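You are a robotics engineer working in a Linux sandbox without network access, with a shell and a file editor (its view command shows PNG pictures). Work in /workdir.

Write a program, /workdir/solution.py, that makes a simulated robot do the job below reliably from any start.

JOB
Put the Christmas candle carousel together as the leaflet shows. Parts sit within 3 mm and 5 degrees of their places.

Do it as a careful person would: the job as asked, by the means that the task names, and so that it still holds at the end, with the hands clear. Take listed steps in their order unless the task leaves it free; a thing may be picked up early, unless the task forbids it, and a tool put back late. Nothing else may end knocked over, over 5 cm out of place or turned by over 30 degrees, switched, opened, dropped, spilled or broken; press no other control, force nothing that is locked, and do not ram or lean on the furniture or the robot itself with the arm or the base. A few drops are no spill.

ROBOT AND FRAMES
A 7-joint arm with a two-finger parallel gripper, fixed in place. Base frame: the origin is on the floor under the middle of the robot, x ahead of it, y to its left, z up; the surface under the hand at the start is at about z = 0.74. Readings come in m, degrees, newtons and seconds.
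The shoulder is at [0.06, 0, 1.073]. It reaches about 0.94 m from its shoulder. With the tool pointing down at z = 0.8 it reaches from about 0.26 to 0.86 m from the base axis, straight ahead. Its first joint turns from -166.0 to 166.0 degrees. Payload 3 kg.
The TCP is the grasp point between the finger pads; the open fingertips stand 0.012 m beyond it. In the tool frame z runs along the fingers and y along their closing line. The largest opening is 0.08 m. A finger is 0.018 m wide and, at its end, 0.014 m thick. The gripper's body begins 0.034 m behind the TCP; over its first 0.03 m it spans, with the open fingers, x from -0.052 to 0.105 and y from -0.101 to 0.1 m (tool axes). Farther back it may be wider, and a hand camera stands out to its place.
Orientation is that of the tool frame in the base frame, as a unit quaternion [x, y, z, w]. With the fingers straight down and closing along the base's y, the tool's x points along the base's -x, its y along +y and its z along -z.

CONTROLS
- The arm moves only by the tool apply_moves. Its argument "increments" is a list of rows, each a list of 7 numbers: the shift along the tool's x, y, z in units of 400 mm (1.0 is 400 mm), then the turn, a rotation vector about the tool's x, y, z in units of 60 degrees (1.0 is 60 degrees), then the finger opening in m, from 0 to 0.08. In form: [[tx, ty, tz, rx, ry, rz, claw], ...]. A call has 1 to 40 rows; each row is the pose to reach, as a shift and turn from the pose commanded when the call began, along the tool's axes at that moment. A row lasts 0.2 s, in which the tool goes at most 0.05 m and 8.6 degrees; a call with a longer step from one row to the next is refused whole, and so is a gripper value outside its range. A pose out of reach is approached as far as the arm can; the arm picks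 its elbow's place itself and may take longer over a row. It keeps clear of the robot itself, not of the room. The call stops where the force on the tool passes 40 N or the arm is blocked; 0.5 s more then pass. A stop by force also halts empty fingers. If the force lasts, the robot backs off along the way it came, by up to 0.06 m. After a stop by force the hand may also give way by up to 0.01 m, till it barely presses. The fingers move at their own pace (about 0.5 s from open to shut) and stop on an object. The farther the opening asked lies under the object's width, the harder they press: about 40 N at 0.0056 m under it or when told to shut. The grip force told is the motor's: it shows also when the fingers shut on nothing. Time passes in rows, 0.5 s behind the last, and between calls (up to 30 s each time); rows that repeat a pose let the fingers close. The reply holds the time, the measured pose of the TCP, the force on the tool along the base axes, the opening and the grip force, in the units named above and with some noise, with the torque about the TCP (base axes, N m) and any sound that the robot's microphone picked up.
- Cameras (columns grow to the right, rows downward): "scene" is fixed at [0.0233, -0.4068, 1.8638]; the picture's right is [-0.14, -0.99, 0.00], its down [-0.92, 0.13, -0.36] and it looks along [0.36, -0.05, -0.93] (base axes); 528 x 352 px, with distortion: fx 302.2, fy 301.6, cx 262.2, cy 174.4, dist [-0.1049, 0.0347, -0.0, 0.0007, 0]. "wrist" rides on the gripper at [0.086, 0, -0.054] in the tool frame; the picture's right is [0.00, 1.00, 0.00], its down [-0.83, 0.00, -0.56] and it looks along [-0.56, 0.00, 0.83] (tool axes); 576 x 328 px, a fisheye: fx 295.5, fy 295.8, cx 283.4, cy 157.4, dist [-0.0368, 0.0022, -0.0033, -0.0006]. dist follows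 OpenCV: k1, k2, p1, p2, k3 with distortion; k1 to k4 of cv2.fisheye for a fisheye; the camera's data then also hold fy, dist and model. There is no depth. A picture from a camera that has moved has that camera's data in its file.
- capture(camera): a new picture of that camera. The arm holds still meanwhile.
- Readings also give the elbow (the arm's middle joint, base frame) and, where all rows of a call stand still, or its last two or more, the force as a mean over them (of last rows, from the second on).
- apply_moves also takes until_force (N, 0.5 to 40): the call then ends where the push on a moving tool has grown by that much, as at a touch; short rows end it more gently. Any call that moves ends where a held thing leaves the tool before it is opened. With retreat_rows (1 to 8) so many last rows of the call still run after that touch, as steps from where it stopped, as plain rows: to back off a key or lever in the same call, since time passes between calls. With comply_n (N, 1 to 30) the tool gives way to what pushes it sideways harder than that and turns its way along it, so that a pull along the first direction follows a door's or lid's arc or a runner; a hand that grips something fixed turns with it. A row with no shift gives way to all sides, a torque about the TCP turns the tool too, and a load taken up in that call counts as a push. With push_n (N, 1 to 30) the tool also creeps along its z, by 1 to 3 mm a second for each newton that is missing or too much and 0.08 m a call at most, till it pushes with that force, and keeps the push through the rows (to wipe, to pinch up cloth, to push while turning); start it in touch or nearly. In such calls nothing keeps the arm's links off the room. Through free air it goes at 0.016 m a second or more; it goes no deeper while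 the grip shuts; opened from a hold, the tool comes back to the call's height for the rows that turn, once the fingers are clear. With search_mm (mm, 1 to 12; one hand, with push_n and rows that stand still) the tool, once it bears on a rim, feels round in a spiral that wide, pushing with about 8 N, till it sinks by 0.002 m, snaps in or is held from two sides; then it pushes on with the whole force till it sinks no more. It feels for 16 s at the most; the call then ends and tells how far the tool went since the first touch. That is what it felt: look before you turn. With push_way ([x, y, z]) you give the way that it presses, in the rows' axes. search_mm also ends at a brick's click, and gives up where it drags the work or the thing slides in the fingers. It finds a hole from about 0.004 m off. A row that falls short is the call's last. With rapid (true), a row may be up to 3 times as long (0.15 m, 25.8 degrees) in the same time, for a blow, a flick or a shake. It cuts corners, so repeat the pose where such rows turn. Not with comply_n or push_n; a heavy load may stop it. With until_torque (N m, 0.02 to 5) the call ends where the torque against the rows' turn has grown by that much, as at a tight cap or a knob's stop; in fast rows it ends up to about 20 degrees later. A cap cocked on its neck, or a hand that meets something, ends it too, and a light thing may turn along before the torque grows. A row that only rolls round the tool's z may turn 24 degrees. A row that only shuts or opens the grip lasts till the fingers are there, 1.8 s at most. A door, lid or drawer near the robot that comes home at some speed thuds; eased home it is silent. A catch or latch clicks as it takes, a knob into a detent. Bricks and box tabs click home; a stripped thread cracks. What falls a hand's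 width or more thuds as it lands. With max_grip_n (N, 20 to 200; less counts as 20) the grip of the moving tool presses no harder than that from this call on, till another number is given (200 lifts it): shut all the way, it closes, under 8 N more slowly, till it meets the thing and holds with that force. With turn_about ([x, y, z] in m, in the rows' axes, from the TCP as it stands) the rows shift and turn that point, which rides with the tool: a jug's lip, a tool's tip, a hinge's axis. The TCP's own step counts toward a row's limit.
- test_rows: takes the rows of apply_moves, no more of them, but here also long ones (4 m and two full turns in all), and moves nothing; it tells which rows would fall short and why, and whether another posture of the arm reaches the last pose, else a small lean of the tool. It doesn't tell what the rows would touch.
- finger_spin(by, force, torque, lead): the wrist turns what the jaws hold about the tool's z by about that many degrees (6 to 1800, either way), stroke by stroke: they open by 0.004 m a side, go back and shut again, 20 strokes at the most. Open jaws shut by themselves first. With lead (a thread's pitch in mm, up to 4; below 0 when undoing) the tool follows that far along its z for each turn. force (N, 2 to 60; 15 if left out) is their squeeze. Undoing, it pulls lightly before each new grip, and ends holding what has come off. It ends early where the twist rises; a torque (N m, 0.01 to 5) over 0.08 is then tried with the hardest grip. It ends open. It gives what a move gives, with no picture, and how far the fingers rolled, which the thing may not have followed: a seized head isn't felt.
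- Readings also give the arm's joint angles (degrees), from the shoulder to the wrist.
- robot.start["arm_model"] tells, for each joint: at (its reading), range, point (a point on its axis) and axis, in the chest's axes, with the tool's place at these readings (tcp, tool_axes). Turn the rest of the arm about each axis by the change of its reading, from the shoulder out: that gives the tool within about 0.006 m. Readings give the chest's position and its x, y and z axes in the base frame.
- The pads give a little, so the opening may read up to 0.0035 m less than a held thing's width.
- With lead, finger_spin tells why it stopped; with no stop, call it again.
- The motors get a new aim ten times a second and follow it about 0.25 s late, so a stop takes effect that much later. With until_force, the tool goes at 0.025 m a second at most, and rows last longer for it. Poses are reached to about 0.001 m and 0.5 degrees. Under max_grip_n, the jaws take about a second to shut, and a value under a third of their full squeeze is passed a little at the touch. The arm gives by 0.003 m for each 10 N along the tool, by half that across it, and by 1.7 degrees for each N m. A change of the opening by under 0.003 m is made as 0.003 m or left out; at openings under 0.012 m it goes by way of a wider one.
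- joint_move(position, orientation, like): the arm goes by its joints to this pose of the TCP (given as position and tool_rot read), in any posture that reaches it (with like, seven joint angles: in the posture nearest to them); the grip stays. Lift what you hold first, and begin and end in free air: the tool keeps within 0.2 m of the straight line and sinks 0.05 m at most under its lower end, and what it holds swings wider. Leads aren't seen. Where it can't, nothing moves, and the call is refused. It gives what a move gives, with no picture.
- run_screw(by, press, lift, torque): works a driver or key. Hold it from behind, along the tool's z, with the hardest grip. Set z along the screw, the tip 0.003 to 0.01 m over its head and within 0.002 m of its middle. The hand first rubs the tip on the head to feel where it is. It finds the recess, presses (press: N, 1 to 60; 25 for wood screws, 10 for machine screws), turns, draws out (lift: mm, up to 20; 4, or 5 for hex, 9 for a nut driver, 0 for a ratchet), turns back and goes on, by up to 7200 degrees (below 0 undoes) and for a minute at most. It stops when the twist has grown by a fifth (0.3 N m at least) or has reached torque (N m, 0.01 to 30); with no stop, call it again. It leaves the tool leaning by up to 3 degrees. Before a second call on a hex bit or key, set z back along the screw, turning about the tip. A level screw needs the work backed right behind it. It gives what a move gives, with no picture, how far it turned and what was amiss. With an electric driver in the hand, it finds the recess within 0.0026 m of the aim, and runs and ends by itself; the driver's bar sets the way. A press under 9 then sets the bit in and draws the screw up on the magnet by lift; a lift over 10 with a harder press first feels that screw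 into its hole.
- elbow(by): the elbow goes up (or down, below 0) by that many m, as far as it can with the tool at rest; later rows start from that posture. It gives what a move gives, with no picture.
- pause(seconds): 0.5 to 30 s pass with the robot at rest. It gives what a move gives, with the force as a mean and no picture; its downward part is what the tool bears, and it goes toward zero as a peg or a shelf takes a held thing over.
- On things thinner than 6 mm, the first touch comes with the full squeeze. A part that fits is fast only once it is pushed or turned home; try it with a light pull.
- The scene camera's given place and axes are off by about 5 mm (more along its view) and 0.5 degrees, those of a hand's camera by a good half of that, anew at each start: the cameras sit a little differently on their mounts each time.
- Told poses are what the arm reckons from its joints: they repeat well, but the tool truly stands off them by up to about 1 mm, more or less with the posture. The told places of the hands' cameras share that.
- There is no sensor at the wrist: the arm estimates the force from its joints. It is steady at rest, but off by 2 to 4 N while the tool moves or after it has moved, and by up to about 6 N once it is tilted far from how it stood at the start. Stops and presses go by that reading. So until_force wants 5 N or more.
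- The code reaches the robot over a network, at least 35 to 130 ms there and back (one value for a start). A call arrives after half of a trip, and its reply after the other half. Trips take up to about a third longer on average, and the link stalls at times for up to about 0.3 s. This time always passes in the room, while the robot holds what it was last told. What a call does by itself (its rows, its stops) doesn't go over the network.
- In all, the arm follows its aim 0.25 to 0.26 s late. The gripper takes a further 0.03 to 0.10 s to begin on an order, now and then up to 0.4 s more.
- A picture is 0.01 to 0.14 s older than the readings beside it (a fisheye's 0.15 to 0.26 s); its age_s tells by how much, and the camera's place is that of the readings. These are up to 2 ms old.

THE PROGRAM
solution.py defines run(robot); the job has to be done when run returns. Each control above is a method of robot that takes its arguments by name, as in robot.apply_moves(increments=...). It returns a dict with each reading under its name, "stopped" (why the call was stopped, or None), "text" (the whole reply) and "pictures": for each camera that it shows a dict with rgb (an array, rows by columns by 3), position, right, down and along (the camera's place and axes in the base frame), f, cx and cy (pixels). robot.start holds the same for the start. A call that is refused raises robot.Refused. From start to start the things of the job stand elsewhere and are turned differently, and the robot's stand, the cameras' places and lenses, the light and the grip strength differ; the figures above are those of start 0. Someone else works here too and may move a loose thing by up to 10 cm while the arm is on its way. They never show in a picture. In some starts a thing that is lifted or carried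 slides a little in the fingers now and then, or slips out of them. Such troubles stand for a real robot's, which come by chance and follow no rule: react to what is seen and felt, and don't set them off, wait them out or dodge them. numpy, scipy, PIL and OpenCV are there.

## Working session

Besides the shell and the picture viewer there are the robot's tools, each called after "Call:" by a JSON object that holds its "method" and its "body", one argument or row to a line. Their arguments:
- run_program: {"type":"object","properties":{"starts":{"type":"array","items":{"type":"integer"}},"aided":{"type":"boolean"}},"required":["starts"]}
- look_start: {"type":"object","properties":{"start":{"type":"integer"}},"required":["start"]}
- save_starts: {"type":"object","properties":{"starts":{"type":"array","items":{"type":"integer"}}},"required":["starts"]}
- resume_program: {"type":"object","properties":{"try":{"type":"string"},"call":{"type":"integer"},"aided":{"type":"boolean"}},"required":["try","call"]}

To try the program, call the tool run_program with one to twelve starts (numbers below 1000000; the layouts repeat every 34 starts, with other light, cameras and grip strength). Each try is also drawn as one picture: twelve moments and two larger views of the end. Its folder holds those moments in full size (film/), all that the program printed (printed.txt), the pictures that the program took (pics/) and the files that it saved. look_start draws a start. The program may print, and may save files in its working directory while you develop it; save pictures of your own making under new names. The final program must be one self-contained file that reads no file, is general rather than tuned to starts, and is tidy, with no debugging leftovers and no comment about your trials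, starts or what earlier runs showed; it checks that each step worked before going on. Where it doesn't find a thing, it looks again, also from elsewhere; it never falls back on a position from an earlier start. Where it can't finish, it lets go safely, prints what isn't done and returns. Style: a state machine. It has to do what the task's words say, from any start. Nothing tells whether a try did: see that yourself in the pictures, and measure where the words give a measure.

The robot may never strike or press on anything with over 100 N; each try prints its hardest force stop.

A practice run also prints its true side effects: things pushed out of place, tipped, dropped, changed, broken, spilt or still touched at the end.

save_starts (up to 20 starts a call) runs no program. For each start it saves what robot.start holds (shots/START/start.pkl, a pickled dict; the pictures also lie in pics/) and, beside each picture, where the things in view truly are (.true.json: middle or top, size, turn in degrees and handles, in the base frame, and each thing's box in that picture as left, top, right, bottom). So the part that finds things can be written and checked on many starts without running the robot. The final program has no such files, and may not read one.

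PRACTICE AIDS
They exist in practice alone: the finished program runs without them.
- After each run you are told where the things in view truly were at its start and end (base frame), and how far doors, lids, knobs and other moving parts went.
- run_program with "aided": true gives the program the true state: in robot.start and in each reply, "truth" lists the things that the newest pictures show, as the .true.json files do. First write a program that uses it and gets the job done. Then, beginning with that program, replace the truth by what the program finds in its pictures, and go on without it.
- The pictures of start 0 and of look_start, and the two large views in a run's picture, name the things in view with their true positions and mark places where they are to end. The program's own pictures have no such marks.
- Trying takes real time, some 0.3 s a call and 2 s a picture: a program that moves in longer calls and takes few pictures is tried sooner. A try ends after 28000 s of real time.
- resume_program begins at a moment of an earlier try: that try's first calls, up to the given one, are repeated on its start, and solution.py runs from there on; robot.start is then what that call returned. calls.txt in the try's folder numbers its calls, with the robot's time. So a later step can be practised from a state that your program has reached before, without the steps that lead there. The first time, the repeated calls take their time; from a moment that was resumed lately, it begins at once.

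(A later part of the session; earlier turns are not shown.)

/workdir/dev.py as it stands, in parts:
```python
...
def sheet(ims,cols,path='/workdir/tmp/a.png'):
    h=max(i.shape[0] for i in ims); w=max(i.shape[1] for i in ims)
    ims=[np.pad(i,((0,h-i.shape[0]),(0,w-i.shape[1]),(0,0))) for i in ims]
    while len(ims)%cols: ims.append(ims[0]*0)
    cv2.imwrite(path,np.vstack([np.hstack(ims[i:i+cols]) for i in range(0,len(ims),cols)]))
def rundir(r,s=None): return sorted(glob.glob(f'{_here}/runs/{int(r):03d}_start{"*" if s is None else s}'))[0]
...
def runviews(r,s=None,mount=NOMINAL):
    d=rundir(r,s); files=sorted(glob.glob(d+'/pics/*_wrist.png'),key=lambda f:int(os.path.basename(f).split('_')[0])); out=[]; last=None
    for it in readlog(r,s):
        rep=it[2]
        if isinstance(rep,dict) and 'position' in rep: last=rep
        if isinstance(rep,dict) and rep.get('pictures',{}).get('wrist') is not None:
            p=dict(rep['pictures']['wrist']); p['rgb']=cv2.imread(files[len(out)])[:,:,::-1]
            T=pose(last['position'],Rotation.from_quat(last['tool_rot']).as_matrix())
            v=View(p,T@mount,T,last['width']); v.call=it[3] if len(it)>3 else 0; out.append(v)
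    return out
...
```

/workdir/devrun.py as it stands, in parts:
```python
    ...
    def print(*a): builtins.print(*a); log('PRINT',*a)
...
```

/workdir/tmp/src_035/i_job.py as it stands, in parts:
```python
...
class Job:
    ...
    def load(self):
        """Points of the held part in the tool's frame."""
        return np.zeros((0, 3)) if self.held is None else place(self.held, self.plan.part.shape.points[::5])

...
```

View /workdir/tmp/ends.png

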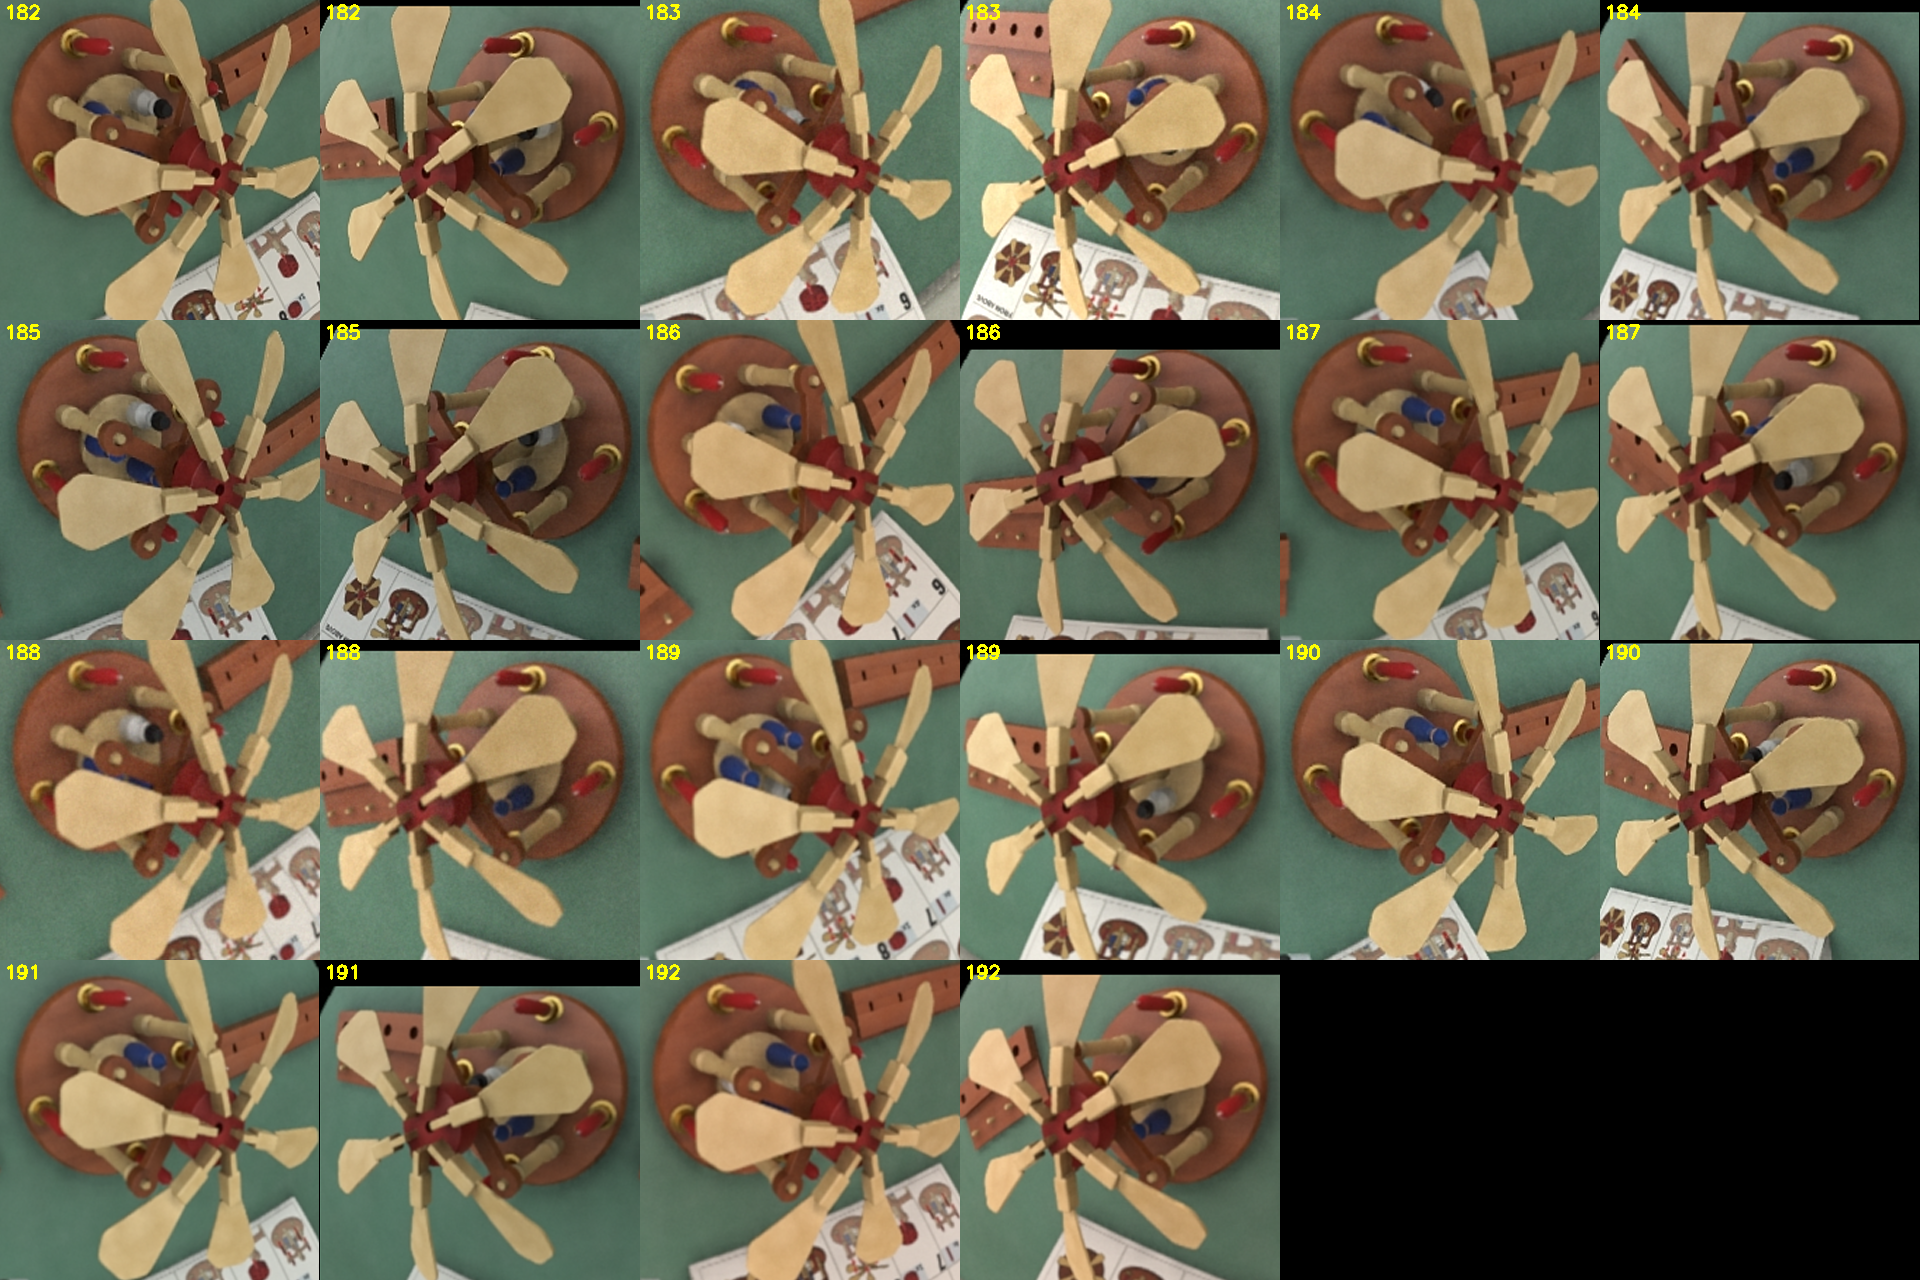

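Call:
{"method": "run_program", "body": {
  "starts": [193,194,195,196,197,198,199,200,201,202,203]
}}

```text
start 193: the program ran to its end; ended at 1134 s after 630 calls; force stops 0; side effects: none; picture: runs/038_start193/film.png
truly, at the start (base frame, m): carousel base middle [0.449, 0.307, 0.777], turned -45.0 degrees; carousel turntable middle [0.362, 0.145, 0.814], turned 145.0 degrees; snowman figure middle [0.752, 0.299, 0.766], turned 72.0 degrees; carol singer figure middle [0.462, 0.127, 0.769], turned 131.0 degrees; carol singer figure middle [0.7, -0.075, 0.769], turned 18.0 degrees; carousel post middle [0.633, 0.268, 0.805], turned -42.0 degrees; small candle middle [0.595, 0.226, 0.782], turned -42.0 degrees; carousel post middle [0.67, 0.234, 0.805], turned -42.0 degrees; small candle middle [0.633, 0.193, 0.782], turned -42.0 degrees; carousel post middle [0.707, 0.201, 0.805], turned -42.0 degrees; small candle middle [0.67, 0.159, 0.782], turned -42.0 degrees; carousel post middle [0.745, 0.168, 0.805], turned -42.0 degrees; small candle middle [0.707, 0.126, 0.782], turned -42.0 degrees; carousel cross middle [0.039, 0.511, 0.745], turned -63.0 degrees; fan hub middle [0.172, 0.455, 0.751], turned -101.0 degrees; fan vane middle [0.194, 0.65, 0.762], turned 45.0 degrees
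truly, at the end (base frame, m): carousel base middle [0.449, 0.308, 0.777], turned -45.0 degrees; carousel turntable middle [0.449, 0.307, 0.836], turned 31.0 degrees; snowman figure middle [0.464, 0.282, 0.794], turned -94.0 degrees; carol singer figure middle [0.419, 0.307, 0.797], turned -60.0 degrees; carol singer figure middle [0.463, 0.334, 0.797], turned 106.0 degrees; small candle middle [0.39, 0.366, 0.794], turned -90.0 degrees; carousel post middle [0.449, 0.245, 0.817], turned -104.0 degrees; small candle middle [0.39, 0.249, 0.794], turned -179.0 degrees; carousel post middle [0.511, 0.307, 0.817], turned -68.0 degrees; carousel post middle [0.449, 0.37, 0.817], turned 22.0 degrees; carousel cross middle [0.45, 0.308, 0.868], turned -135.0 degrees; fan hub middle [0.449, 0.308, 0.908], turned -136.0 degrees; fan vane middle [0.496, 0.353, 0.919], turned 44.0 degrees; fan vane middle [0.386, 0.326, 0.919], turned 164.0 degrees; fan vane middle [0.433, 0.371, 0.919], turned 104.0 degrees; fan vane middle [0.402, 0.263, 0.92], turned -137.0 degrees

start 194: the program ran to its end; ended at 1343 s after 754 calls; force stops 0; side effects: none; picture: runs/038_start194/film.png
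truly, at the start (base frame, m): carousel base middle [0.639, 0.321, 0.777], turned -49.0 degrees; carousel turntable middle [0.609, 0.009, 0.814], turned 55.0 degrees; snowman figure middle [0.774, -0.179, 0.766], turned -95.0 degrees; carol singer figure middle [0.88, 0.142, 0.769], turned -64.0 degrees; carol singer figure middle [0.907, -0.002, 0.769], turned -179.0 degrees; carousel post middle [0.698, 0.154, 0.805], turned -45.0 degrees; small candle middle [0.658, 0.114, 0.782], turned -45.0 degrees; carousel post middle [0.733, 0.119, 0.805], turned -45.0 degrees; small candle middle [0.693, 0.079, 0.782], turned -45.0 degrees; carousel post middle [0.768, 0.083, 0.805], turned -45.0 degrees; small candle middle [0.729, 0.044, 0.782], turned -45.0 degrees; carousel post middle [0.804, 0.048, 0.805], turned -45.0 degrees; small candle middle [0.764, 0.009, 0.782], turned -45.0 degrees; carousel cross middle [0.148, 0.513, 0.745], turned 177.0 degrees; fan hub middle [0.312, 0.351, 0.751], turned 45.0 degrees; fan vane middle [0.196, 0.664, 0.747], turned 134.0 degrees
truly, at the end (base frame, m): carousel base middle [0.639, 0.321, 0.777], turned -49.0 degrees; carousel turntable middle [0.639, 0.321, 0.836], turned -66.0 degrees; carol singer figure middle [0.642, 0.351, 0.797], turned -108.0 degrees; carousel post middle [0.577, 0.326, 0.817], turned 91.0 degrees; small candle middle [0.702, 0.376, 0.794], turned 170.0 degrees; carousel post middle [0.634, 0.259, 0.817], turned -107.0 degrees; small candle middle [0.577, 0.267, 0.794], turned -172.0 degrees; carousel post middle [0.643, 0.383, 0.817], turned 11.0 degrees; small candle middle [0.584, 0.384, 0.794], turned 102.0 degrees; carousel post middle [0.701, 0.317, 0.817], turned -19.0 degrees; carousel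 cross middle [0.639, 0.321, 0.868], turned 131.0 degrees; fan hub middle [0.639, 0.321, 0.908], turned 38.0 degrees; fan vane middle [0.648, 0.256, 0.919], turned -82.0 degrees; fan vane middle [0.578, 0.345, 0.919], turned 158.0 degrees; fan vane middle [0.69, 0.361, 0.919], turned 38.0 degrees; fan vane middle [0.63, 0.385, 0.919], turned 98.0 degrees
approach: the vane is not where it was
approach: the vane is not where it was

start 195: the program ran to its end; ended at 1641 s after 900 calls; force stops 0; side effects: none; picture: runs/038_start195/film.png
truly, at the start (base frame, m): carousel base middle [0.713, 0.403, 0.777], turned 39.0 degrees; carousel turntable middle [0.635, 0.084, 0.814], turned -136.0 degrees; snowman figure middle [0.766, -0.046, 0.766], turned 138.0 degrees; carol singer figure middle [0.704, 0.023, 0.769], turned -91.0 degrees; carol singer figure middle [0.903, -0.017, 0.769], turned -78.0 degrees; carousel post middle [0.746, 0.194, 0.805], turned -42.0 degrees; small candle middle [0.709, 0.152, 0.782], turned -42.0 degrees; carousel post middle [0.784, 0.161, 0.805], turned -42.0 degrees; small candle middle [0.746, 0.119, 0.782], turned -42.0 degrees; carousel post middle [0.821, 0.127, 0.805], turned -42.0 degrees; small candle middle [0.783, 0.086, 0.782], turned -42.0 degrees; carousel post middle [0.858, 0.094, 0.805], turned -42.0 degrees; small candle middle [0.82, 0.052, 0.782], turned -42.0 degrees; carousel cross middle [0.303, 0.494, 0.745], turned 25.0 degrees; fan hub middle [0.557, 0.226, 0.751], turned 123.0 degrees; fan vane middle [0.404, 0.816, 0.747], turned -135.0 degrees
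truly, at the end (base frame, m): carousel base middle [0.658, 0.365, 0.777], turned 37.0 degrees; carousel turntable middle [0.658, 0.365, 0.837], turned -172.0 degrees; snowman figure middle [0.634, 0.347, 0.794], turned 60.0 degrees; carol singer figure middle [0.654, 0.395, 0.797], turned 96.0 degrees; carol singer figure middle [0.685, 0.353, 0.798], turned 48.0 degrees; carousel post middle [0.65, 0.304, 0.818], turned -120.0 degrees; small candle middle [0.728, 0.415, 0.795], turned 148.0 degrees; carousel post middle [0.718, 0.358, 0.818], turned -9.0 degrees; small candle middle [0.592, 0.315, 0.794], turned 176.0 degrees; carousel post middle [0.663, 0.427, 0.818], turned 10.0 degrees; small candle middle [0.609, 0.432, 0.794], turned 89.0 degrees; carousel post middle [0.595, 0.372, 0.818], turned -55.0 degrees; small candle middle [0.707, 0.299, 0.794], turned 95.0 degrees; carousel cross middle [0.656, 0.366, 0.869], turned -49.0 degrees; fan hub middle [0.697, 0.427, 0.813], turned -5.0 degrees; fan vane middle [0.396, 0.818, 0.753], turned -126.0 degrees
choose: there is no way to handle the vane
choose: there is no way to handle the vane
choose: there is no way to handle the vane
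choose: there is no way to handle the vane
choose: there is no way to handle the vane
choose: there is no way to handle the vane
choose: there is no way to handle the vane
choose: there is no way to handle the vane
align: the hub is not where it was
Not done: 1 x candle on the base
Not done: 1 x hub on the turntable
Not done: 6 x vane on the hub

start 196: the program ran to its end; ended at 1565 s after 850 calls; force stops 0; side effects: none; picture: runs/038_start196/film.png
truly, at the start (base frame, m): carousel base middle [0.523, 0.319, 0.777], turned -44.0 degrees; carousel turntable middle [0.585, 0.087, 0.814], turned 149.0 degrees; snowman figure middle [0.624, -0.056, 0.766], turned 119.0 degrees; carol singer figure middle [0.847, 0.172, 0.769], turned 128.0 degrees; carol singer figure middle [0.475, 0.062, 0.769], turned -98.0 degrees; carousel post middle [0.682, 0.235, 0.805], turned -44.0 degrees; small candle middle [0.643, 0.195, 0.782], turned -44.0 degrees; carousel post middle [0.718, 0.201, 0.805], turned -44.0 degrees; small candle middle [0.679, 0.16, 0.782], turned -44.0 degrees; carousel post middle [0.754, 0.166, 0.805], turned -44.0 degrees; small candle middle [0.715, 0.126, 0.782], turned -44.0 degrees; carousel post middle [0.79, 0.131, 0.805], turned -44.0 degrees; small candle middle [0.751, 0.091, 0.782], turned -44.0 degrees; carousel cross middle [0.059, 0.522, 0.745], turned 147.0 degrees; fan hub middle [0.266, 0.329, 0.751], turned 176.0 degrees; fan vane middle [0.339, 0.628, 0.747], turned -23.0 degrees
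truly, at the end (base frame, m): carousel base middle [0.523, 0.319, 0.777], turned -44.0 degrees; carousel turntable middle [0.523, 0.319, 0.836], turned 3.0 degrees; carol singer figure middle [0.548, 0.335, 0.797], turned 15.0 degrees; carol singer figure middle [0.497, 0.332, 0.797], turned 54.0 degrees; carousel post middle [0.525, 0.257, 0.817], turned -123.0 degrees; small candle middle [0.466, 0.259, 0.794], turned -179.0 degrees; carousel post middle [0.585, 0.32, 0.817], turned -67.0 degrees; small candle middle [0.463, 0.376, 0.794], turned 92.0 degrees; carousel post middle [0.522, 0.381, 0.817], turned 30.0 degrees; small candle middle [0.583, 0.262, 0.794], turned -83.0 degrees; carousel post middle [0.462, 0.318, 0.817], turned 121.0 degrees; small candle middle [0.581, 0.379, 0.794], turned 1.0 degrees; carousel cross middle [0.524, 0.319, 0.868], turned 46.0 degrees; fan hub middle [0.523, 0.319, 0.908], turned 167.0 degrees; fan vane middle [0.504, 0.381, 0.919], turned 107.0 degrees; fan vane middle [0.46, 0.333, 0.919], turned 167.0 degrees
release: the candle does not plainly sit
approach: stopped in row 6: the force on the tool changed by as much as was asked; the commanded pose now lies on the row's line, as far along as the tool got

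start 197: the program ran to its end; ended at 1586 s after 933 calls; force stops 0; side effects: none; picture: runs/038_start197/film.png
truly, at the start (base frame, m): carousel base middle [0.419, 0.332, 0.777], turned -48.0 degrees; carousel turntable middle [0.473, 0.119, 0.814], turned -105.0 degrees; snowman figure middle [0.419, 0.039, 0.766], turned -139.0 degrees; carol singer figure middle [0.7, 0.284, 0.769], turned -93.0 degrees; carol singer figure middle [0.598, -0.094, 0.769], turned 80.0 degrees; carousel post middle [0.62, 0.245, 0.805], turned -55.0 degrees; small candle middle [0.574, 0.213, 0.782], turned -55.0 degrees; carousel post middle [0.648, 0.204, 0.805], turned -55.0 degrees; small candle middle [0.603, 0.172, 0.782], turned -55.0 degrees; carousel post middle [0.677, 0.164, 0.805], turned -55.0 degrees; small candle middle [0.631, 0.131, 0.782], turned -55.0 degrees; carousel post middle [0.706, 0.123, 0.805], turned -55.0 degrees; small candle middle [0.66, 0.09, 0.782], turned -55.0 degrees; carousel cross middle [0.026, 0.552, 0.745], turned 144.0 degrees; fan hub middle [0.523, 0.474, 0.751], turned 51.0 degrees; fan vane middle [0.199, 0.799, 0.747], turned 19.0 degrees
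truly, at the end (base frame, m): carousel base middle [0.419, 0.332, 0.777], turned -48.0 degrees; carousel turntable middle [0.419, 0.332, 0.836], turned 133.0 degrees; carol singer figure middle [0.441, 0.352, 0.797], turned -156.0 degrees; carousel post middle [0.416, 0.27, 0.817], turned -40.0 degrees; carousel post middle [0.357, 0.335, 0.817], turned 104.0 degrees; small candle middle [0.357, 0.277, 0.794], turned -153.0 degrees; carousel post middle [0.422, 0.394, 0.817], turned 24.0 degrees; small candle middle [0.48, 0.388, 0.794], turned 10.0 degrees; carousel post middle [0.481, 0.329, 0.817], turned -17.0 degrees; small candle middle [0.475, 0.271, 0.794], turned -86.0 degrees; carousel cross middle [0.419, 0.333, 0.868], turned 42.0 degrees; fan hub middle [0.419, 0.332, 0.909], turned -4.0 degrees; fan vane middle [0.485, 0.329, 0.918], turned -4.0 degrees; fan vane middle [0.454, 0.282, 0.776], turned 89.0 degrees; fan vane middle [0.456, 0.387, 0.917], turned 56.0 degrees; fan vane middle [0.391, 0.391, 0.918], turned 117.0 degrees
align: the candle is slipping out
release: the vane does not plainly sit
choose: there is no way to handle the vane
choose: there is no way to handle the vane
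choose: there is no way to handle the vane
choose: there is no way to handle the vane
choose: there is no way to handle the vane
choose: there is no way to handle the vane
choose: there is no way to handle the vane
choose: there is no way to handle the vane
choose: there is no way to handle the vane
Not done: 1 x vane on the hub

start 198: the program ran to its end; ended at 1576 s after 906 calls; force stops 0; side effects: none; picture: runs/038_start198/film.png
truly, at the start (base frame, m): carousel base middle [0.659, 0.356, 0.777], turned -147.0 degrees; carousel turntable middle [0.657, 0.023, 0.814], turned 35.0 degrees; snowman figure middle [0.791, 0.012, 0.766], turned 30.0 degrees; carol singer figure middle [0.539, 0.182, 0.769], turned -99.0 degrees; carol singer figure middle [0.826, 0.302, 0.769], turned -3.0 degrees; carousel post middle [0.789, 0.222, 0.805], turned -48.0 degrees; small candle middle [0.747, 0.185, 0.782], turned -48.0 degrees; carousel post middle [0.822, 0.184, 0.805], turned -48.0 degrees; small candle middle [0.78, 0.147, 0.782], turned -48.0 degrees; carousel post middle [0.855, 0.147, 0.805], turned -48.0 degrees; small candle middle [0.814, 0.11, 0.782], turned -48.0 degrees; carousel post middle [0.889, 0.11, 0.805], turned -48.0 degrees; small candle middle [0.847, 0.072, 0.782], turned -48.0 degrees; carousel cross middle [0.162, 0.505, 0.745], turned -134.0 degrees; fan hub middle [0.446, 0.314, 0.751], turned 126.0 degrees; fan vane middle [0.323, 0.404, 0.747], turned 34.0 degrees
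truly, at the end (base frame, m): carousel base middle [0.659, 0.356, 0.777], turned -147.0 degrees; carousel turntable middle [0.659, 0.356, 0.836], turned -86.0 degrees; snowman figure middle [0.672, 0.383, 0.794], turned -173.0 degrees; carol singer figure middle [0.675, 0.331, 0.797], turned 86.0 degrees; carousel post middle [0.72, 0.342, 0.817], turned -115.0 degrees; small candle middle [0.729, 0.401, 0.794], turned 173.0 degrees; carousel post middle [0.672, 0.416, 0.817], turned 6.0 degrees; small candle middle [0.59, 0.311, 0.794], turned 175.0 degrees; carousel post middle [0.598, 0.368, 0.817], turned -45.0 degrees; small candle middle [0.614, 0.425, 0.794], turned -94.0 degrees; carousel post middle [0.646, 0.295, 0.817], turned 48.0 degrees; small candle middle [0.704, 0.286, 0.794], turned 92.0 degrees; carousel cross middle [0.659, 0.356, 0.868], turned 123.0 degrees; fan hub middle [0.658, 0.356, 0.908], turned 109.0 degrees; fan vane middle [0.615, 0.307, 0.919], turned -131.0 degrees; fan vane middle [0.702, 0.404, 0.919], turned 49.0 degrees
pick: stopped in row 6: the held thing left the tool; the commanded pose is now the measured one
recover: the singer has left the fingers
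carry: it found no way there; nothing moved
approach: the hub is not where it was
carry: the held thing left the tool; the commanded pose is now the measured one
recover: the vane has left the fingers

start 199: the program ran to its end; ended at 1534 s after 882 calls; force stops 1, the hardest at 40 N; side effects: none; picture: runs/038_start199/film.png
truly, at the start (base frame, m): carousel base middle [0.413, 0.346, 0.777], turned -43.0 degrees; carousel turntable middle [0.468, 0.083, 0.814], turned 150.0 degrees; snowman figure middle [0.807, 0.112, 0.766], turned -20.0 degrees; carol singer figure middle [0.731, 0.244, 0.769], turned 150.0 degrees; carol singer figure middle [0.644, 0.059, 0.769], turned -175.0 degrees; carousel post middle [0.534, 0.254, 0.805], turned -40.0 degrees; small candle middle [0.498, 0.211, 0.782], turned -40.0 degrees; carousel post middle [0.573, 0.222, 0.805], turned -40.0 degrees; small candle middle [0.537, 0.179, 0.782], turned -40.0 degrees; carousel post middle [0.611, 0.19, 0.805], turned -40.0 degrees; small candle middle [0.575, 0.147, 0.782], turned -40.0 degrees; carousel post middle [0.649, 0.157, 0.805], turned -40.0 degrees; small candle middle [0.613, 0.114, 0.782], turned -40.0 degrees; carousel cross middle [0.095, 0.506, 0.745], turned -45.0 degrees; fan hub middle [0.459, 0.528, 0.751], turned 134.0 degrees; fan vane middle [0.279, 0.821, 0.747], turned -8.0 degrees
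truly, at the end (base frame, m): carousel base middle [0.413, 0.346, 0.777], turned -43.0 degrees; carousel turntable middle [0.413, 0.346, 0.836], turned 0.0 degrees; carol singer figure middle [0.439, 0.361, 0.797], turned -138.0 degrees; carol singer figure middle [0.413, 0.316, 0.797], turned 115.0 degrees; carousel post middle [0.415, 0.284, 0.817], turned -103.0 degrees; carousel post middle [0.351, 0.344, 0.817], turned 107.0 degrees; small candle middle [0.357, 0.285, 0.794], turned 178.0 degrees; carousel post middle [0.475, 0.348, 0.817], turned -66.0 degrees; small candle middle [0.353, 0.403, 0.794], turned 90.0 degrees; carousel post middle [0.411, 0.408, 0.817], turned 38.0 degrees; small candle middle [0.47, 0.406, 0.794], turned 4.0 degrees; carousel cross middle [0.414, 0.346, 0.868], turned -43.0 degrees; fan hub middle [0.413, 0.346, 0.908], turned 104.0 degrees; fan vane middle [0.429, 0.283, 0.919], turned -76.0 degrees; fan vane middle [0.35, 0.363, 0.919], turned 164.0 degrees; fan vane middle [0.459, 0.391, 0.919], turned 44.0 degrees
pick: stopped in row 6: the held thing left the tool; the commanded pose is now the measured one
recover: the post has left the fingers
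pick: stopped in row 6: the held thing left the tool; the commanded pose is now the measured one
recover: the post has left the fingers
carry: the held thing left the tool; the commanded pose is now the measured one
recover: the vane has left the fingers

start 200: the program ran to its end; ended at 1141 s after 666 calls; force stops 0; side effects: none; picture: runs/038_start200/film.png
truly, at the start (base frame, m): carousel base middle [0.431, 0.331, 0.777], turned 147.0 degrees; carousel turntable middle [0.666, -0.056, 0.814], turned -36.0 degrees; snowman figure middle [0.735, 0.304, 0.766], turned 171.0 degrees; carol singer figure middle [0.464, 0.038, 0.769], turned -179.0 degrees; carol singer figure middle [0.497, 0.171, 0.769], turned 153.0 degrees; carousel post middle [0.609, 0.26, 0.805], turned -46.0 degrees; small candle middle [0.568, 0.222, 0.782], turned -46.0 degrees; carousel post middle [0.643, 0.224, 0.805], turned -46.0 degrees; small candle middle [0.603, 0.185, 0.782], turned -46.0 degrees; carousel post middle [0.678, 0.188, 0.805], turned -46.0 degrees; small candle middle [0.637, 0.149, 0.782], turned -46.0 degrees; carousel post middle [0.712, 0.152, 0.805], turned -46.0 degrees; small candle middle [0.672, 0.113, 0.782], turned -46.0 degrees; carousel cross middle [0.14, 0.406, 0.745], turned 71.0 degrees; fan hub middle [0.35, 0.163, 0.751], turned -82.0 degrees; fan vane middle [0.154, 0.692, 0.762], turned 45.0 degrees
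truly, at the end (base frame, m): carousel base middle [0.431, 0.331, 0.777], turned 147.0 degrees; carousel turntable middle [0.431, 0.331, 0.836], turned -92.0 degrees; snowman figure middle [0.446, 0.357, 0.794], turned -94.0 degrees; carol singer figure middle [0.445, 0.305, 0.797], turned 131.0 degrees; carol singer figure middle [0.401, 0.332, 0.797], turned -86.0 degrees; carousel post middle [0.37, 0.318, 0.817], turned 87.0 degrees; small candle middle [0.386, 0.262, 0.794], turned 2.0 degrees; carousel post middle [0.444, 0.271, 0.817], turned -93.0 degrees; small candle middle [0.361, 0.376, 0.794], turned 101.0 degrees; carousel post middle [0.418, 0.392, 0.817], turned 32.0 degrees; small candle middle [0.476, 0.401, 0.794], turned 16.0 degrees; carousel post middle [0.492, 0.345, 0.817], turned -48.0 degrees; small candle middle [0.501, 0.286, 0.794], turned -69.0 degrees; carousel cross middle [0.432, 0.332, 0.868], turned -33.0 degrees; fan hub middle [0.431, 0.331, 0.908], turned -77.0 degrees; fan vane middle [0.479, 0.375, 0.919], turned 43.0 degrees

start 201: the program ran to its end; ended at 1266 s after 732 calls; force stops 0; side effects: none; picture: runs/038_start201/film.png
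truly, at the start (base frame, m): carousel base middle [0.517, 0.266, 0.777], turned -41.0 degrees; carousel turntable middle [0.47, 0.039, 0.814], turned -76.0 degrees; snowman figure middle [0.59, -0.102, 0.766], turned -166.0 degrees; carol singer figure middle [0.748, 0.235, 0.769], turned -67.0 degrees; carol singer figure middle [0.613, -0.059, 0.769], turned 37.0 degrees; carousel post middle [0.668, 0.118, 0.805], turned -58.0 degrees; small candle middle [0.62, 0.089, 0.782], turned -58.0 degrees; carousel post middle [0.694, 0.076, 0.805], turned -58.0 degrees; small candle middle [0.646, 0.046, 0.782], turned -58.0 degrees; carousel post middle [0.72, 0.033, 0.805], turned -58.0 degrees; small candle middle [0.673, 0.004, 0.782], turned -58.0 degrees; carousel post middle [0.747, -0.009, 0.805], turned -58.0 degrees; small candle middle [0.699, -0.039, 0.782], turned -58.0 degrees; carousel cross middle [0.182, 0.439, 0.745], turned -25.0 degrees; fan hub middle [0.228, 0.315, 0.751], turned 131.0 degrees; fan vane middle [0.266, 0.762, 0.747], turned -157.0 degrees
truly, at the end (base frame, m): carousel base middle [0.517, 0.266, 0.777], turned -41.0 degrees; carousel turntable middle [0.517, 0.266, 0.836], turned 154.0 degrees; carol singer figure middle [0.53, 0.293, 0.797], turned 57.0 degrees; carousel post middle [0.455, 0.263, 0.817], turned 88.0 degrees; small candle middle [0.462, 0.204, 0.794], turned 176.0 degrees; carousel post middle [0.522, 0.204, 0.817], turned -91.0 degrees; small candle middle [0.455, 0.321, 0.794], turned 104.0 degrees; carousel post middle [0.513, 0.328, 0.817], turned 19.0 degrees; small candle middle [0.58, 0.212, 0.794], turned -74.0 degrees; carousel post middle [0.579, 0.271, 0.817], turned 1.0 degrees; small candle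 middle [0.572, 0.329, 0.794], turned 27.0 degrees; carousel cross middle [0.518, 0.266, 0.868], turned -131.0 degrees; fan hub middle [0.517, 0.266, 0.908], turned 93.0 degrees; fan vane middle [0.459, 0.296, 0.919], turned 153.0 degrees; fan vane middle [0.462, 0.231, 0.919], turned -147.0 degrees; fan vane middle [0.575, 0.237, 0.919], turned -27.0 degrees
approach: the turntable is not where it was
pick: stopped in row 5: the held thing left the tool; the commanded pose is now the measured one
recover: the candle has left the fingers

start 202: the program ran to its end; ended at 1271 s after 721 calls; force stops 0; side effects: none; picture: runs/038_start202/film.png
truly, at the start (base frame, m): carousel base middle [0.481, 0.282, 0.777], turned -44.0 degrees; carousel turntable middle [0.574, 0.063, 0.814], turned 149.0 degrees; snowman figure middle [0.675, -0.024, 0.766], turned -90.0 degrees; carol singer figure middle [0.79, -0.07, 0.769], turned 108.0 degrees; carol singer figure middle [0.704, -0.143, 0.769], turned -20.0 degrees; carousel post middle [0.68, 0.227, 0.805], turned -52.0 degrees; small candle middle [0.637, 0.192, 0.782], turned -52.0 degrees; carousel post middle [0.711, 0.187, 0.805], turned -52.0 degrees; small candle middle [0.668, 0.153, 0.782], turned -52.0 degrees; carousel post middle [0.743, 0.148, 0.805], turned -52.0 degrees; small candle middle [0.699, 0.113, 0.782], turned -52.0 degrees; carousel post middle [0.774, 0.109, 0.805], turned -52.0 degrees; small candle middle [0.73, 0.074, 0.782], turned -52.0 degrees; carousel cross middle [0.159, 0.406, 0.745], turned -121.0 degrees; fan hub middle [0.399, 0.127, 0.751], turned -57.0 degrees; fan vane middle [0.27, 0.436, 0.747], turned -52.0 degrees
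truly, at the end (base frame, m): carousel base middle [0.481, 0.282, 0.777], turned -44.0 degrees; carousel turntable middle [0.481, 0.282, 0.836], turned 2.0 degrees; snowman figure middle [0.482, 0.252, 0.794], turned -149.0 degrees; carol singer figure middle [0.506, 0.298, 0.797], turned -139.0 degrees; carol singer figure middle [0.455, 0.295, 0.797], turned -156.0 degrees; carousel post middle [0.419, 0.281, 0.817], turned 76.0 degrees; small candle middle [0.423, 0.221, 0.794], turned 168.0 degrees; carousel post middle [0.483, 0.22, 0.817], turned -91.0 degrees; small candle middle [0.421, 0.339, 0.794], turned -83.0 degrees; carousel post middle [0.48, 0.344, 0.817], turned 25.0 degrees; carousel post middle [0.543, 0.283, 0.817], turned -58.0 degrees; small candle middle [0.538, 0.341, 0.794], turned 18.0 degrees; carousel cross middle [0.481, 0.282, 0.868], turned 136.0 degrees; fan hub middle [0.481, 0.282, 0.908], turned -73.0 degrees; fan vane middle [0.501, 0.22, 0.919], turned -73.0 degrees; fan vane middle [0.545, 0.267, 0.919], turned -13.0 degrees

start 203: the program ran to its end; ended at 1607 s after 911 calls; force stops 0; side effects: none; picture: runs/038_start203/film.png
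truly, at the start (base frame, m): carousel base middle [0.548, 0.411, 0.777], turned -46.0 degrees; carousel turntable middle [0.641, 0.171, 0.814], turned 15.0 degrees; snowman figure middle [0.721, 0.103, 0.766], turned 33.0 degrees; carol singer figure middle [0.643, 0.043, 0.769], turned 28.0 degrees; carol singer figure middle [0.89, 0.248, 0.769], turned -54.0 degrees; carousel post middle [0.74, 0.298, 0.805], turned -40.0 degrees; small candle middle [0.704, 0.255, 0.782], turned -40.0 degrees; carousel post middle [0.778, 0.265, 0.805], turned -40.0 degrees; small candle middle [0.742, 0.223, 0.782], turned -40.0 degrees; carousel post middle [0.816, 0.233, 0.805], turned -40.0 degrees; small candle middle [0.78, 0.19, 0.782], turned -40.0 degrees; carousel post middle [0.854, 0.201, 0.805], turned -40.0 degrees; small candle middle [0.818, 0.158, 0.782], turned -40.0 degrees; carousel cross middle [0.213, 0.547, 0.745], turned -142.0 degrees; fan hub middle [0.328, 0.374, 0.751], turned -98.0 degrees; fan vane middle [0.351, 0.492, 0.747], turned -96.0 degrees
truly, at the end (base frame, m): carousel base middle [0.549, 0.411, 0.777], turned -46.0 degrees; carousel turntable middle [0.548, 0.411, 0.836], turned -135.0 degrees; snowman figure middle [0.54, 0.382, 0.794], turned -13.0 degrees; carol singer figure middle [0.527, 0.433, 0.797], turned 174.0 degrees; carol singer figure middle [0.577, 0.419, 0.797], turned -33.0 degrees; carousel post middle [0.547, 0.349, 0.817], turned -129.0 degrees; small candle middle [0.489, 0.354, 0.794], turned 179.0 degrees; carousel post middle [0.55, 0.473, 0.817], turned 23.0 degrees; small candle middle [0.492, 0.471, 0.794], turned 102.0 degrees; carousel post middle [0.486, 0.412, 0.817], turned 170.0 degrees; carousel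 post middle [0.611, 0.41, 0.817], turned -16.0 degrees; small candle middle [0.609, 0.468, 0.794], turned -173.0 degrees; carousel cross middle [0.549, 0.411, 0.868], turned 133.0 degrees; fan hub middle [0.548, 0.411, 0.908], turned -135.0 degrees; fan vane middle [0.485, 0.428, 0.919], turned 165.0 degrees; fan vane middle [0.594, 0.457, 0.919], turned 45.0 degrees
```

View /workdir/runs/038_start195/film.png

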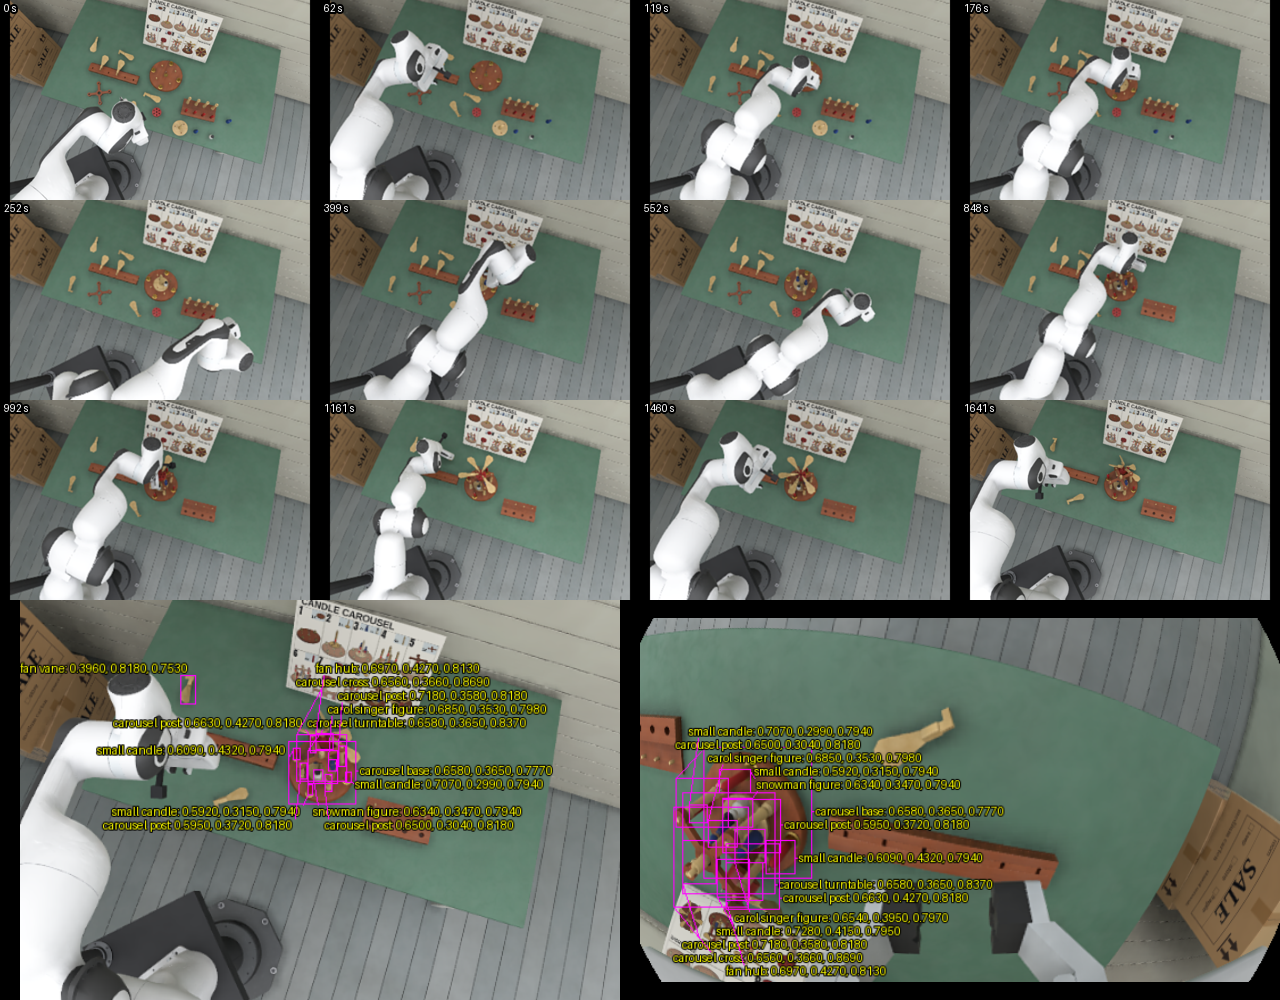

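```bash
cd /workdir && cat > strip.py <<'E'
"""python3 strip.py RUN START from to [maxz] : low wrist pictures between two picture numbers"""
from dev import *
r,s,a,b=map(int,sys.argv[1:5]); mz=float(sys.argv[5]) if len(sys.argv)>5 else 1.09; ims=[]
for f in sorted(glob.glob(rundir(r,s)+'/pics/*_wrist.png'),key=lambda f:int(os.path.basename(f).split('_')[0])):
    n=int(os.path.basename(f).split('_')[0]); p=json.load(open(f[:-4]+'.json'))
    if a<=n<=b and p['position'][2]<mz:
        im=cv2.imread(f)[:,88:488].copy(); im=cv2.resize(im,None,fx=.8,fy=.8,interpolation=cv2.INTER_AREA); cv2.putText(im,str(n),(4,18),0,0.6,(0,255,255),2); ims.append(im)
print(len(ims)); sheet(ims[-20:],5)
E
python3 strip.py 38 195 560 2000
```

```text
44
```

View /workdir/tmp/a.png

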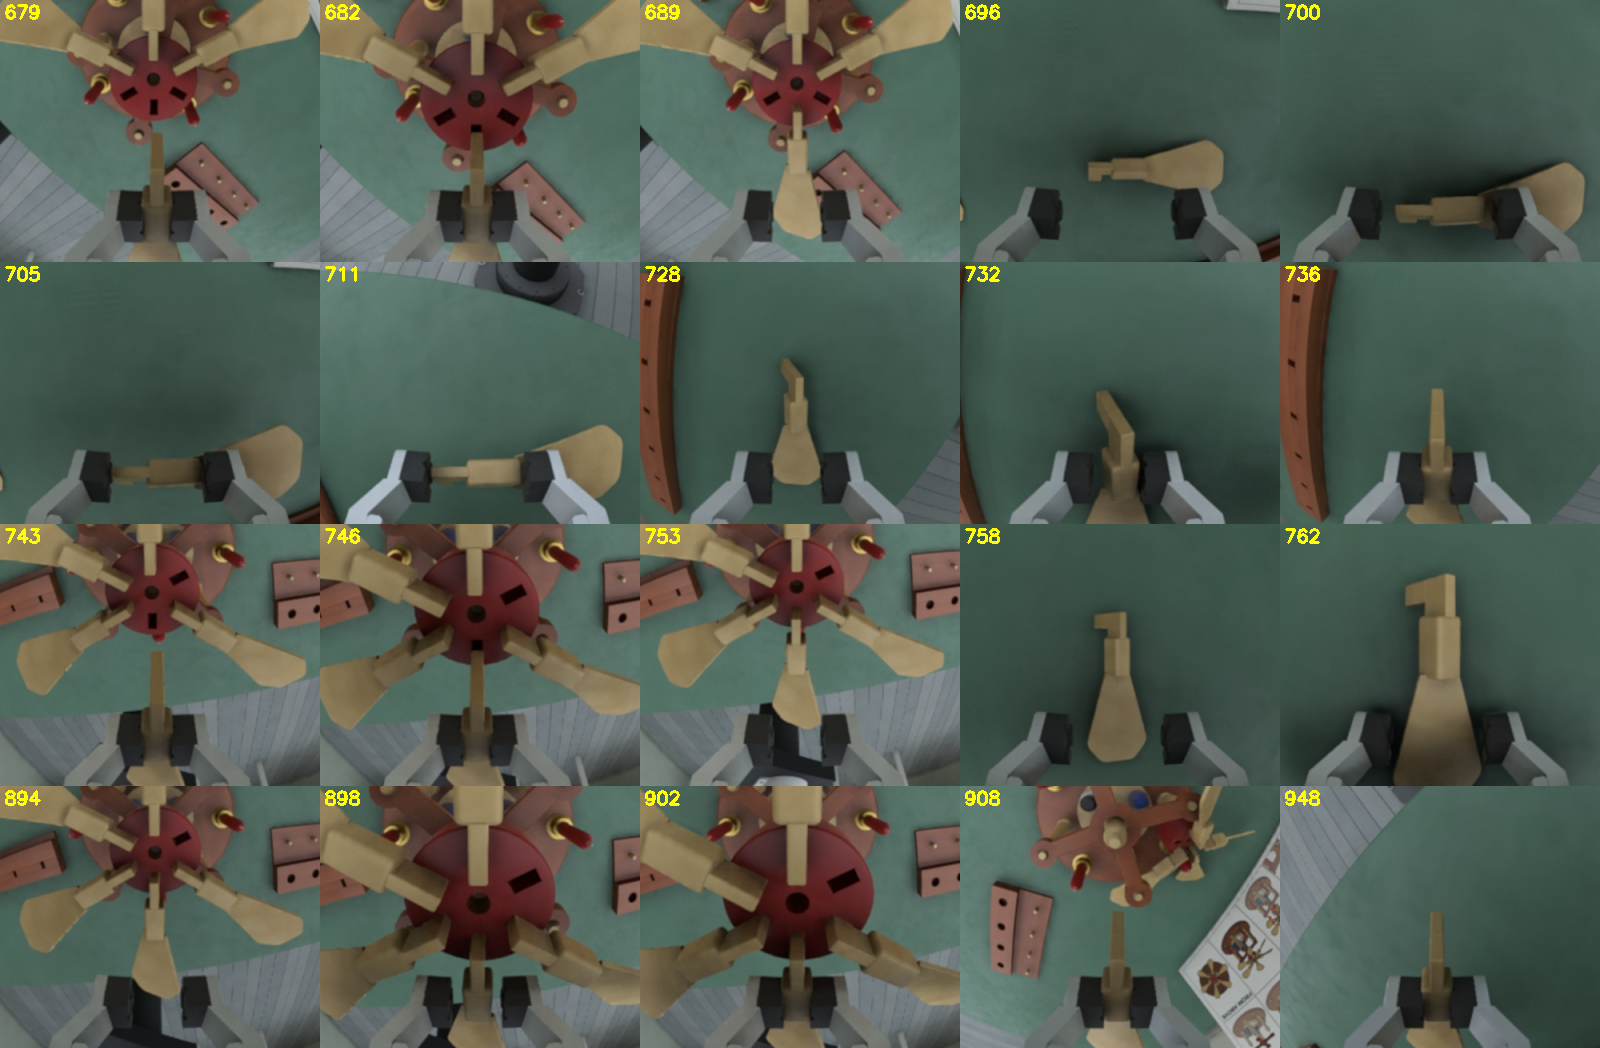

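```bash
cd /workdir && python3 strip.py 38 197 600 2000 && sed -n '/^class Search/,$p' src/f_find.py | sed -n '14,200p'
```

```text
45

    def explain(self, body):
        self.known.append(body)
        for view, labels in zip(self.views, self.labels):
            pixels, colours = view.cover(body, most=1e9)
            cells = view.cells(pixels)
            labels[cells] = HAND if body.name == "leaflet" else np.where(labels[cells] == colours, OTHER, labels[cells])

    def _seen(self, poses, points):
        world = points @ poses[:, :3, :3].transpose(0, 2, 1) + poses[:, None, :3, 3]
        return np.array([labels[view.cells(view.project(world))] for view, labels in zip(self.views, self.labels)])

    def _free(self, points):
        free = np.ones(len(points), bool)
        for body in self.known:
            free &= body.shape.distance(local(body.pose, points))[0] > 0
        return free

    def _inside(self, poses, points, colours):
        seen = self._seen(poses, points)
        votes = np.where((seen == colours) & (seen != OTHER), 1, np.where(seen == GREEN, -1.0, 0.2 * (seen != HAND)))
        return (votes.sum(0) / np.maximum((seen != HAND).sum(0), 1)).mean(1)

    def _score(self, shape, poses):
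        points, colours, outer = probes(shape)
        seen = self._seen(poses, outer)
        clear = np.where(seen == GREEN, 1, 0.7 * ((seen != colours[0]) & (seen != HAND))).max(0).mean(1)
        return self._inside(poses, points, colours) + 0.7 * clear

    def _guesses(self, shape, rest, period):
        """Poses of one rest, at all places and turns, whose inner points show the right colours."""
        points, colours, _ = probes(shape)
        span = np.linalg.norm(((shape.points - points[0]) @ rest[:3, :3].T)[:, :2], axis=1).max()
        step = 2.5 * MM + span / 35
        first = place(rest, points[0])
        spots = np.insert(pixel_grid(self.table.min(0), self.table.max(0), step), 2, first[2], 1)
        spots = spots[inset(self.table, spots) > 0]
        seen = self._seen(np.eye(4)[None], spots)[:, 0]
        spots = spots[((seen == colours[0]).sum(0) > 0) & ((seen == GREEN).sum(0) < 0.26 * (seen != HAND).sum(0))]
        spots = spots[self._free(spots)]
        if rest[2, 2] > 0.999:
            # A thing stands raised where another lies beneath it, and only there.
            spots = spots[self._free(spots * (1, 1, 0) + (TABLE + 3 * MM) * Z) == (rest[2, 3] < TABLE + MM)]
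        count, found = 1 + int(np.radians(period) * span / (1.4 * step)), []
        for yaw in np.arange(count) * period / count:
            poses = np.tile(turned_about(rest, first, turn(Z, yaw)), (len(spots), 1, 1))
            poses[:, :3, 3] += spots - first
            for used, least in ((slice(1, 3), -0.1), (slice(3, 7), 0.1), (slice(0, 16), 0.36)):
                poses = poses[self._inside(poses, points[used], colours[used]) > least]
            found.append(poses)
        return np.concatenate(found)

    def _sharpen(self, body):
        """Climbs to the best colour score near the body's pose, then fits its edges. Gives the agreement."""
        for scale in (1, 0.8, 0.6, 0.4):
            twists = self.random.normal(size=(150, 6)) * body.slack * SLACK_UNITS * scale
            twists[:, 3:] *= min(1, 0.06 / body.shape.radius)
            moves = np.tile(np.eye(4), (len(twists), 1, 1))
            moves[:, :3, 3], moves[:, :3, :3] = twists[:, :3], spin(twists[:, 3:])
            scores = self._score(body.shape, body.nudged(body.pose, moves))
            body.pose = body.nudged(body.pose, twist(twists[np.argsort(-scores)[:8]].mean(0)))
        fit(self.views, [body], self.known, (5, 3, 2))
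        if body.name == "vane":
            choose_side(self.views, body, self.known)
            fit(self.views, [body], self.known, (3, 2))
        return agreement(self.views, body, self.known)

    def _try(self, name, guess):
        """The agreement and the body fitted from a guess: level as guessed, unless it plainly leans on something."""
        trials = []
        if name != "vane":
            body = Body(name, SHAPES[name], guess, LEVEL)
            trials.append((self._sharpen(body), body))
            if name in FALLS:
                # What a part rests on tells its height better than views from above do.
                body.pose = shifted(body.pose, (place(guess, body.shape.centre) - body.centre) * Z)
        if name in ("vane", "cross") or guess[2, 2] < 0.99:
            body = Body(name, SHAPES[name], guess, TUMBLED)
            trials.append((self._sharpen(body) - 0.1 * len(trials), body))
        return max(trials, key=lambda trial: trial[0])

    def find(self, name, count, rests):
        """Up to `count` things of one kind that are not known yet."""
        shape = SHAPES[name]
        guesses = [self._guesses(shape, resting(shape, *rest), 360 if any(rest[:2]) else PERIODS.get(name, 0)) for rest in rests]
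        poses, ways = np.concatenate(guesses), np.repeat(range(len(rests)), [len(guess) for guess in guesses])
        centres = poses[:, :3, :3] @ shape.centre + poses[:, :3, 3]
        scores = np.concatenate([self._score(shape, part) for part in np.array_split(poses, 1 + len(poses) // 2000)])
        found, misses = [], 0
        while len(found) < count and misses < 4 and scores.max(initial=0) > 0.8:
            gaps, top = np.linalg.norm(centres - centres[scores.argmax()], axis=1), scores.max()
            rivals = np.flatnonzero((gaps < 0.02) & (scores > top - 0.3))
            rivals = rivals[np.argsort(-scores[rivals])]
            quality, best = FOUND, None
            for index in rivals[np.sort(np.unique(ways[rivals], return_index=True)[1])]:
                result, body = self._try(name, poses[index])
                twin = any(other.name == name and np.linalg.norm(other.centre - body.centre) < 0.01 for other in self.known)
                if result > quality and not twin:
                    quality, best = result, body
                if quality > 0.8:
                    break
            scores[gaps < 0.012] = 0
            if best is None:
                log('   miss', name, body.centre, top)
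                misses += 1
            else:
                found.append(best)
                self.explain(best)
                stale = (gaps < 2 * shape.radius) & (scores > 0.8)
                scores[stale] = self._score(shape, poses[stale])
        return found
```

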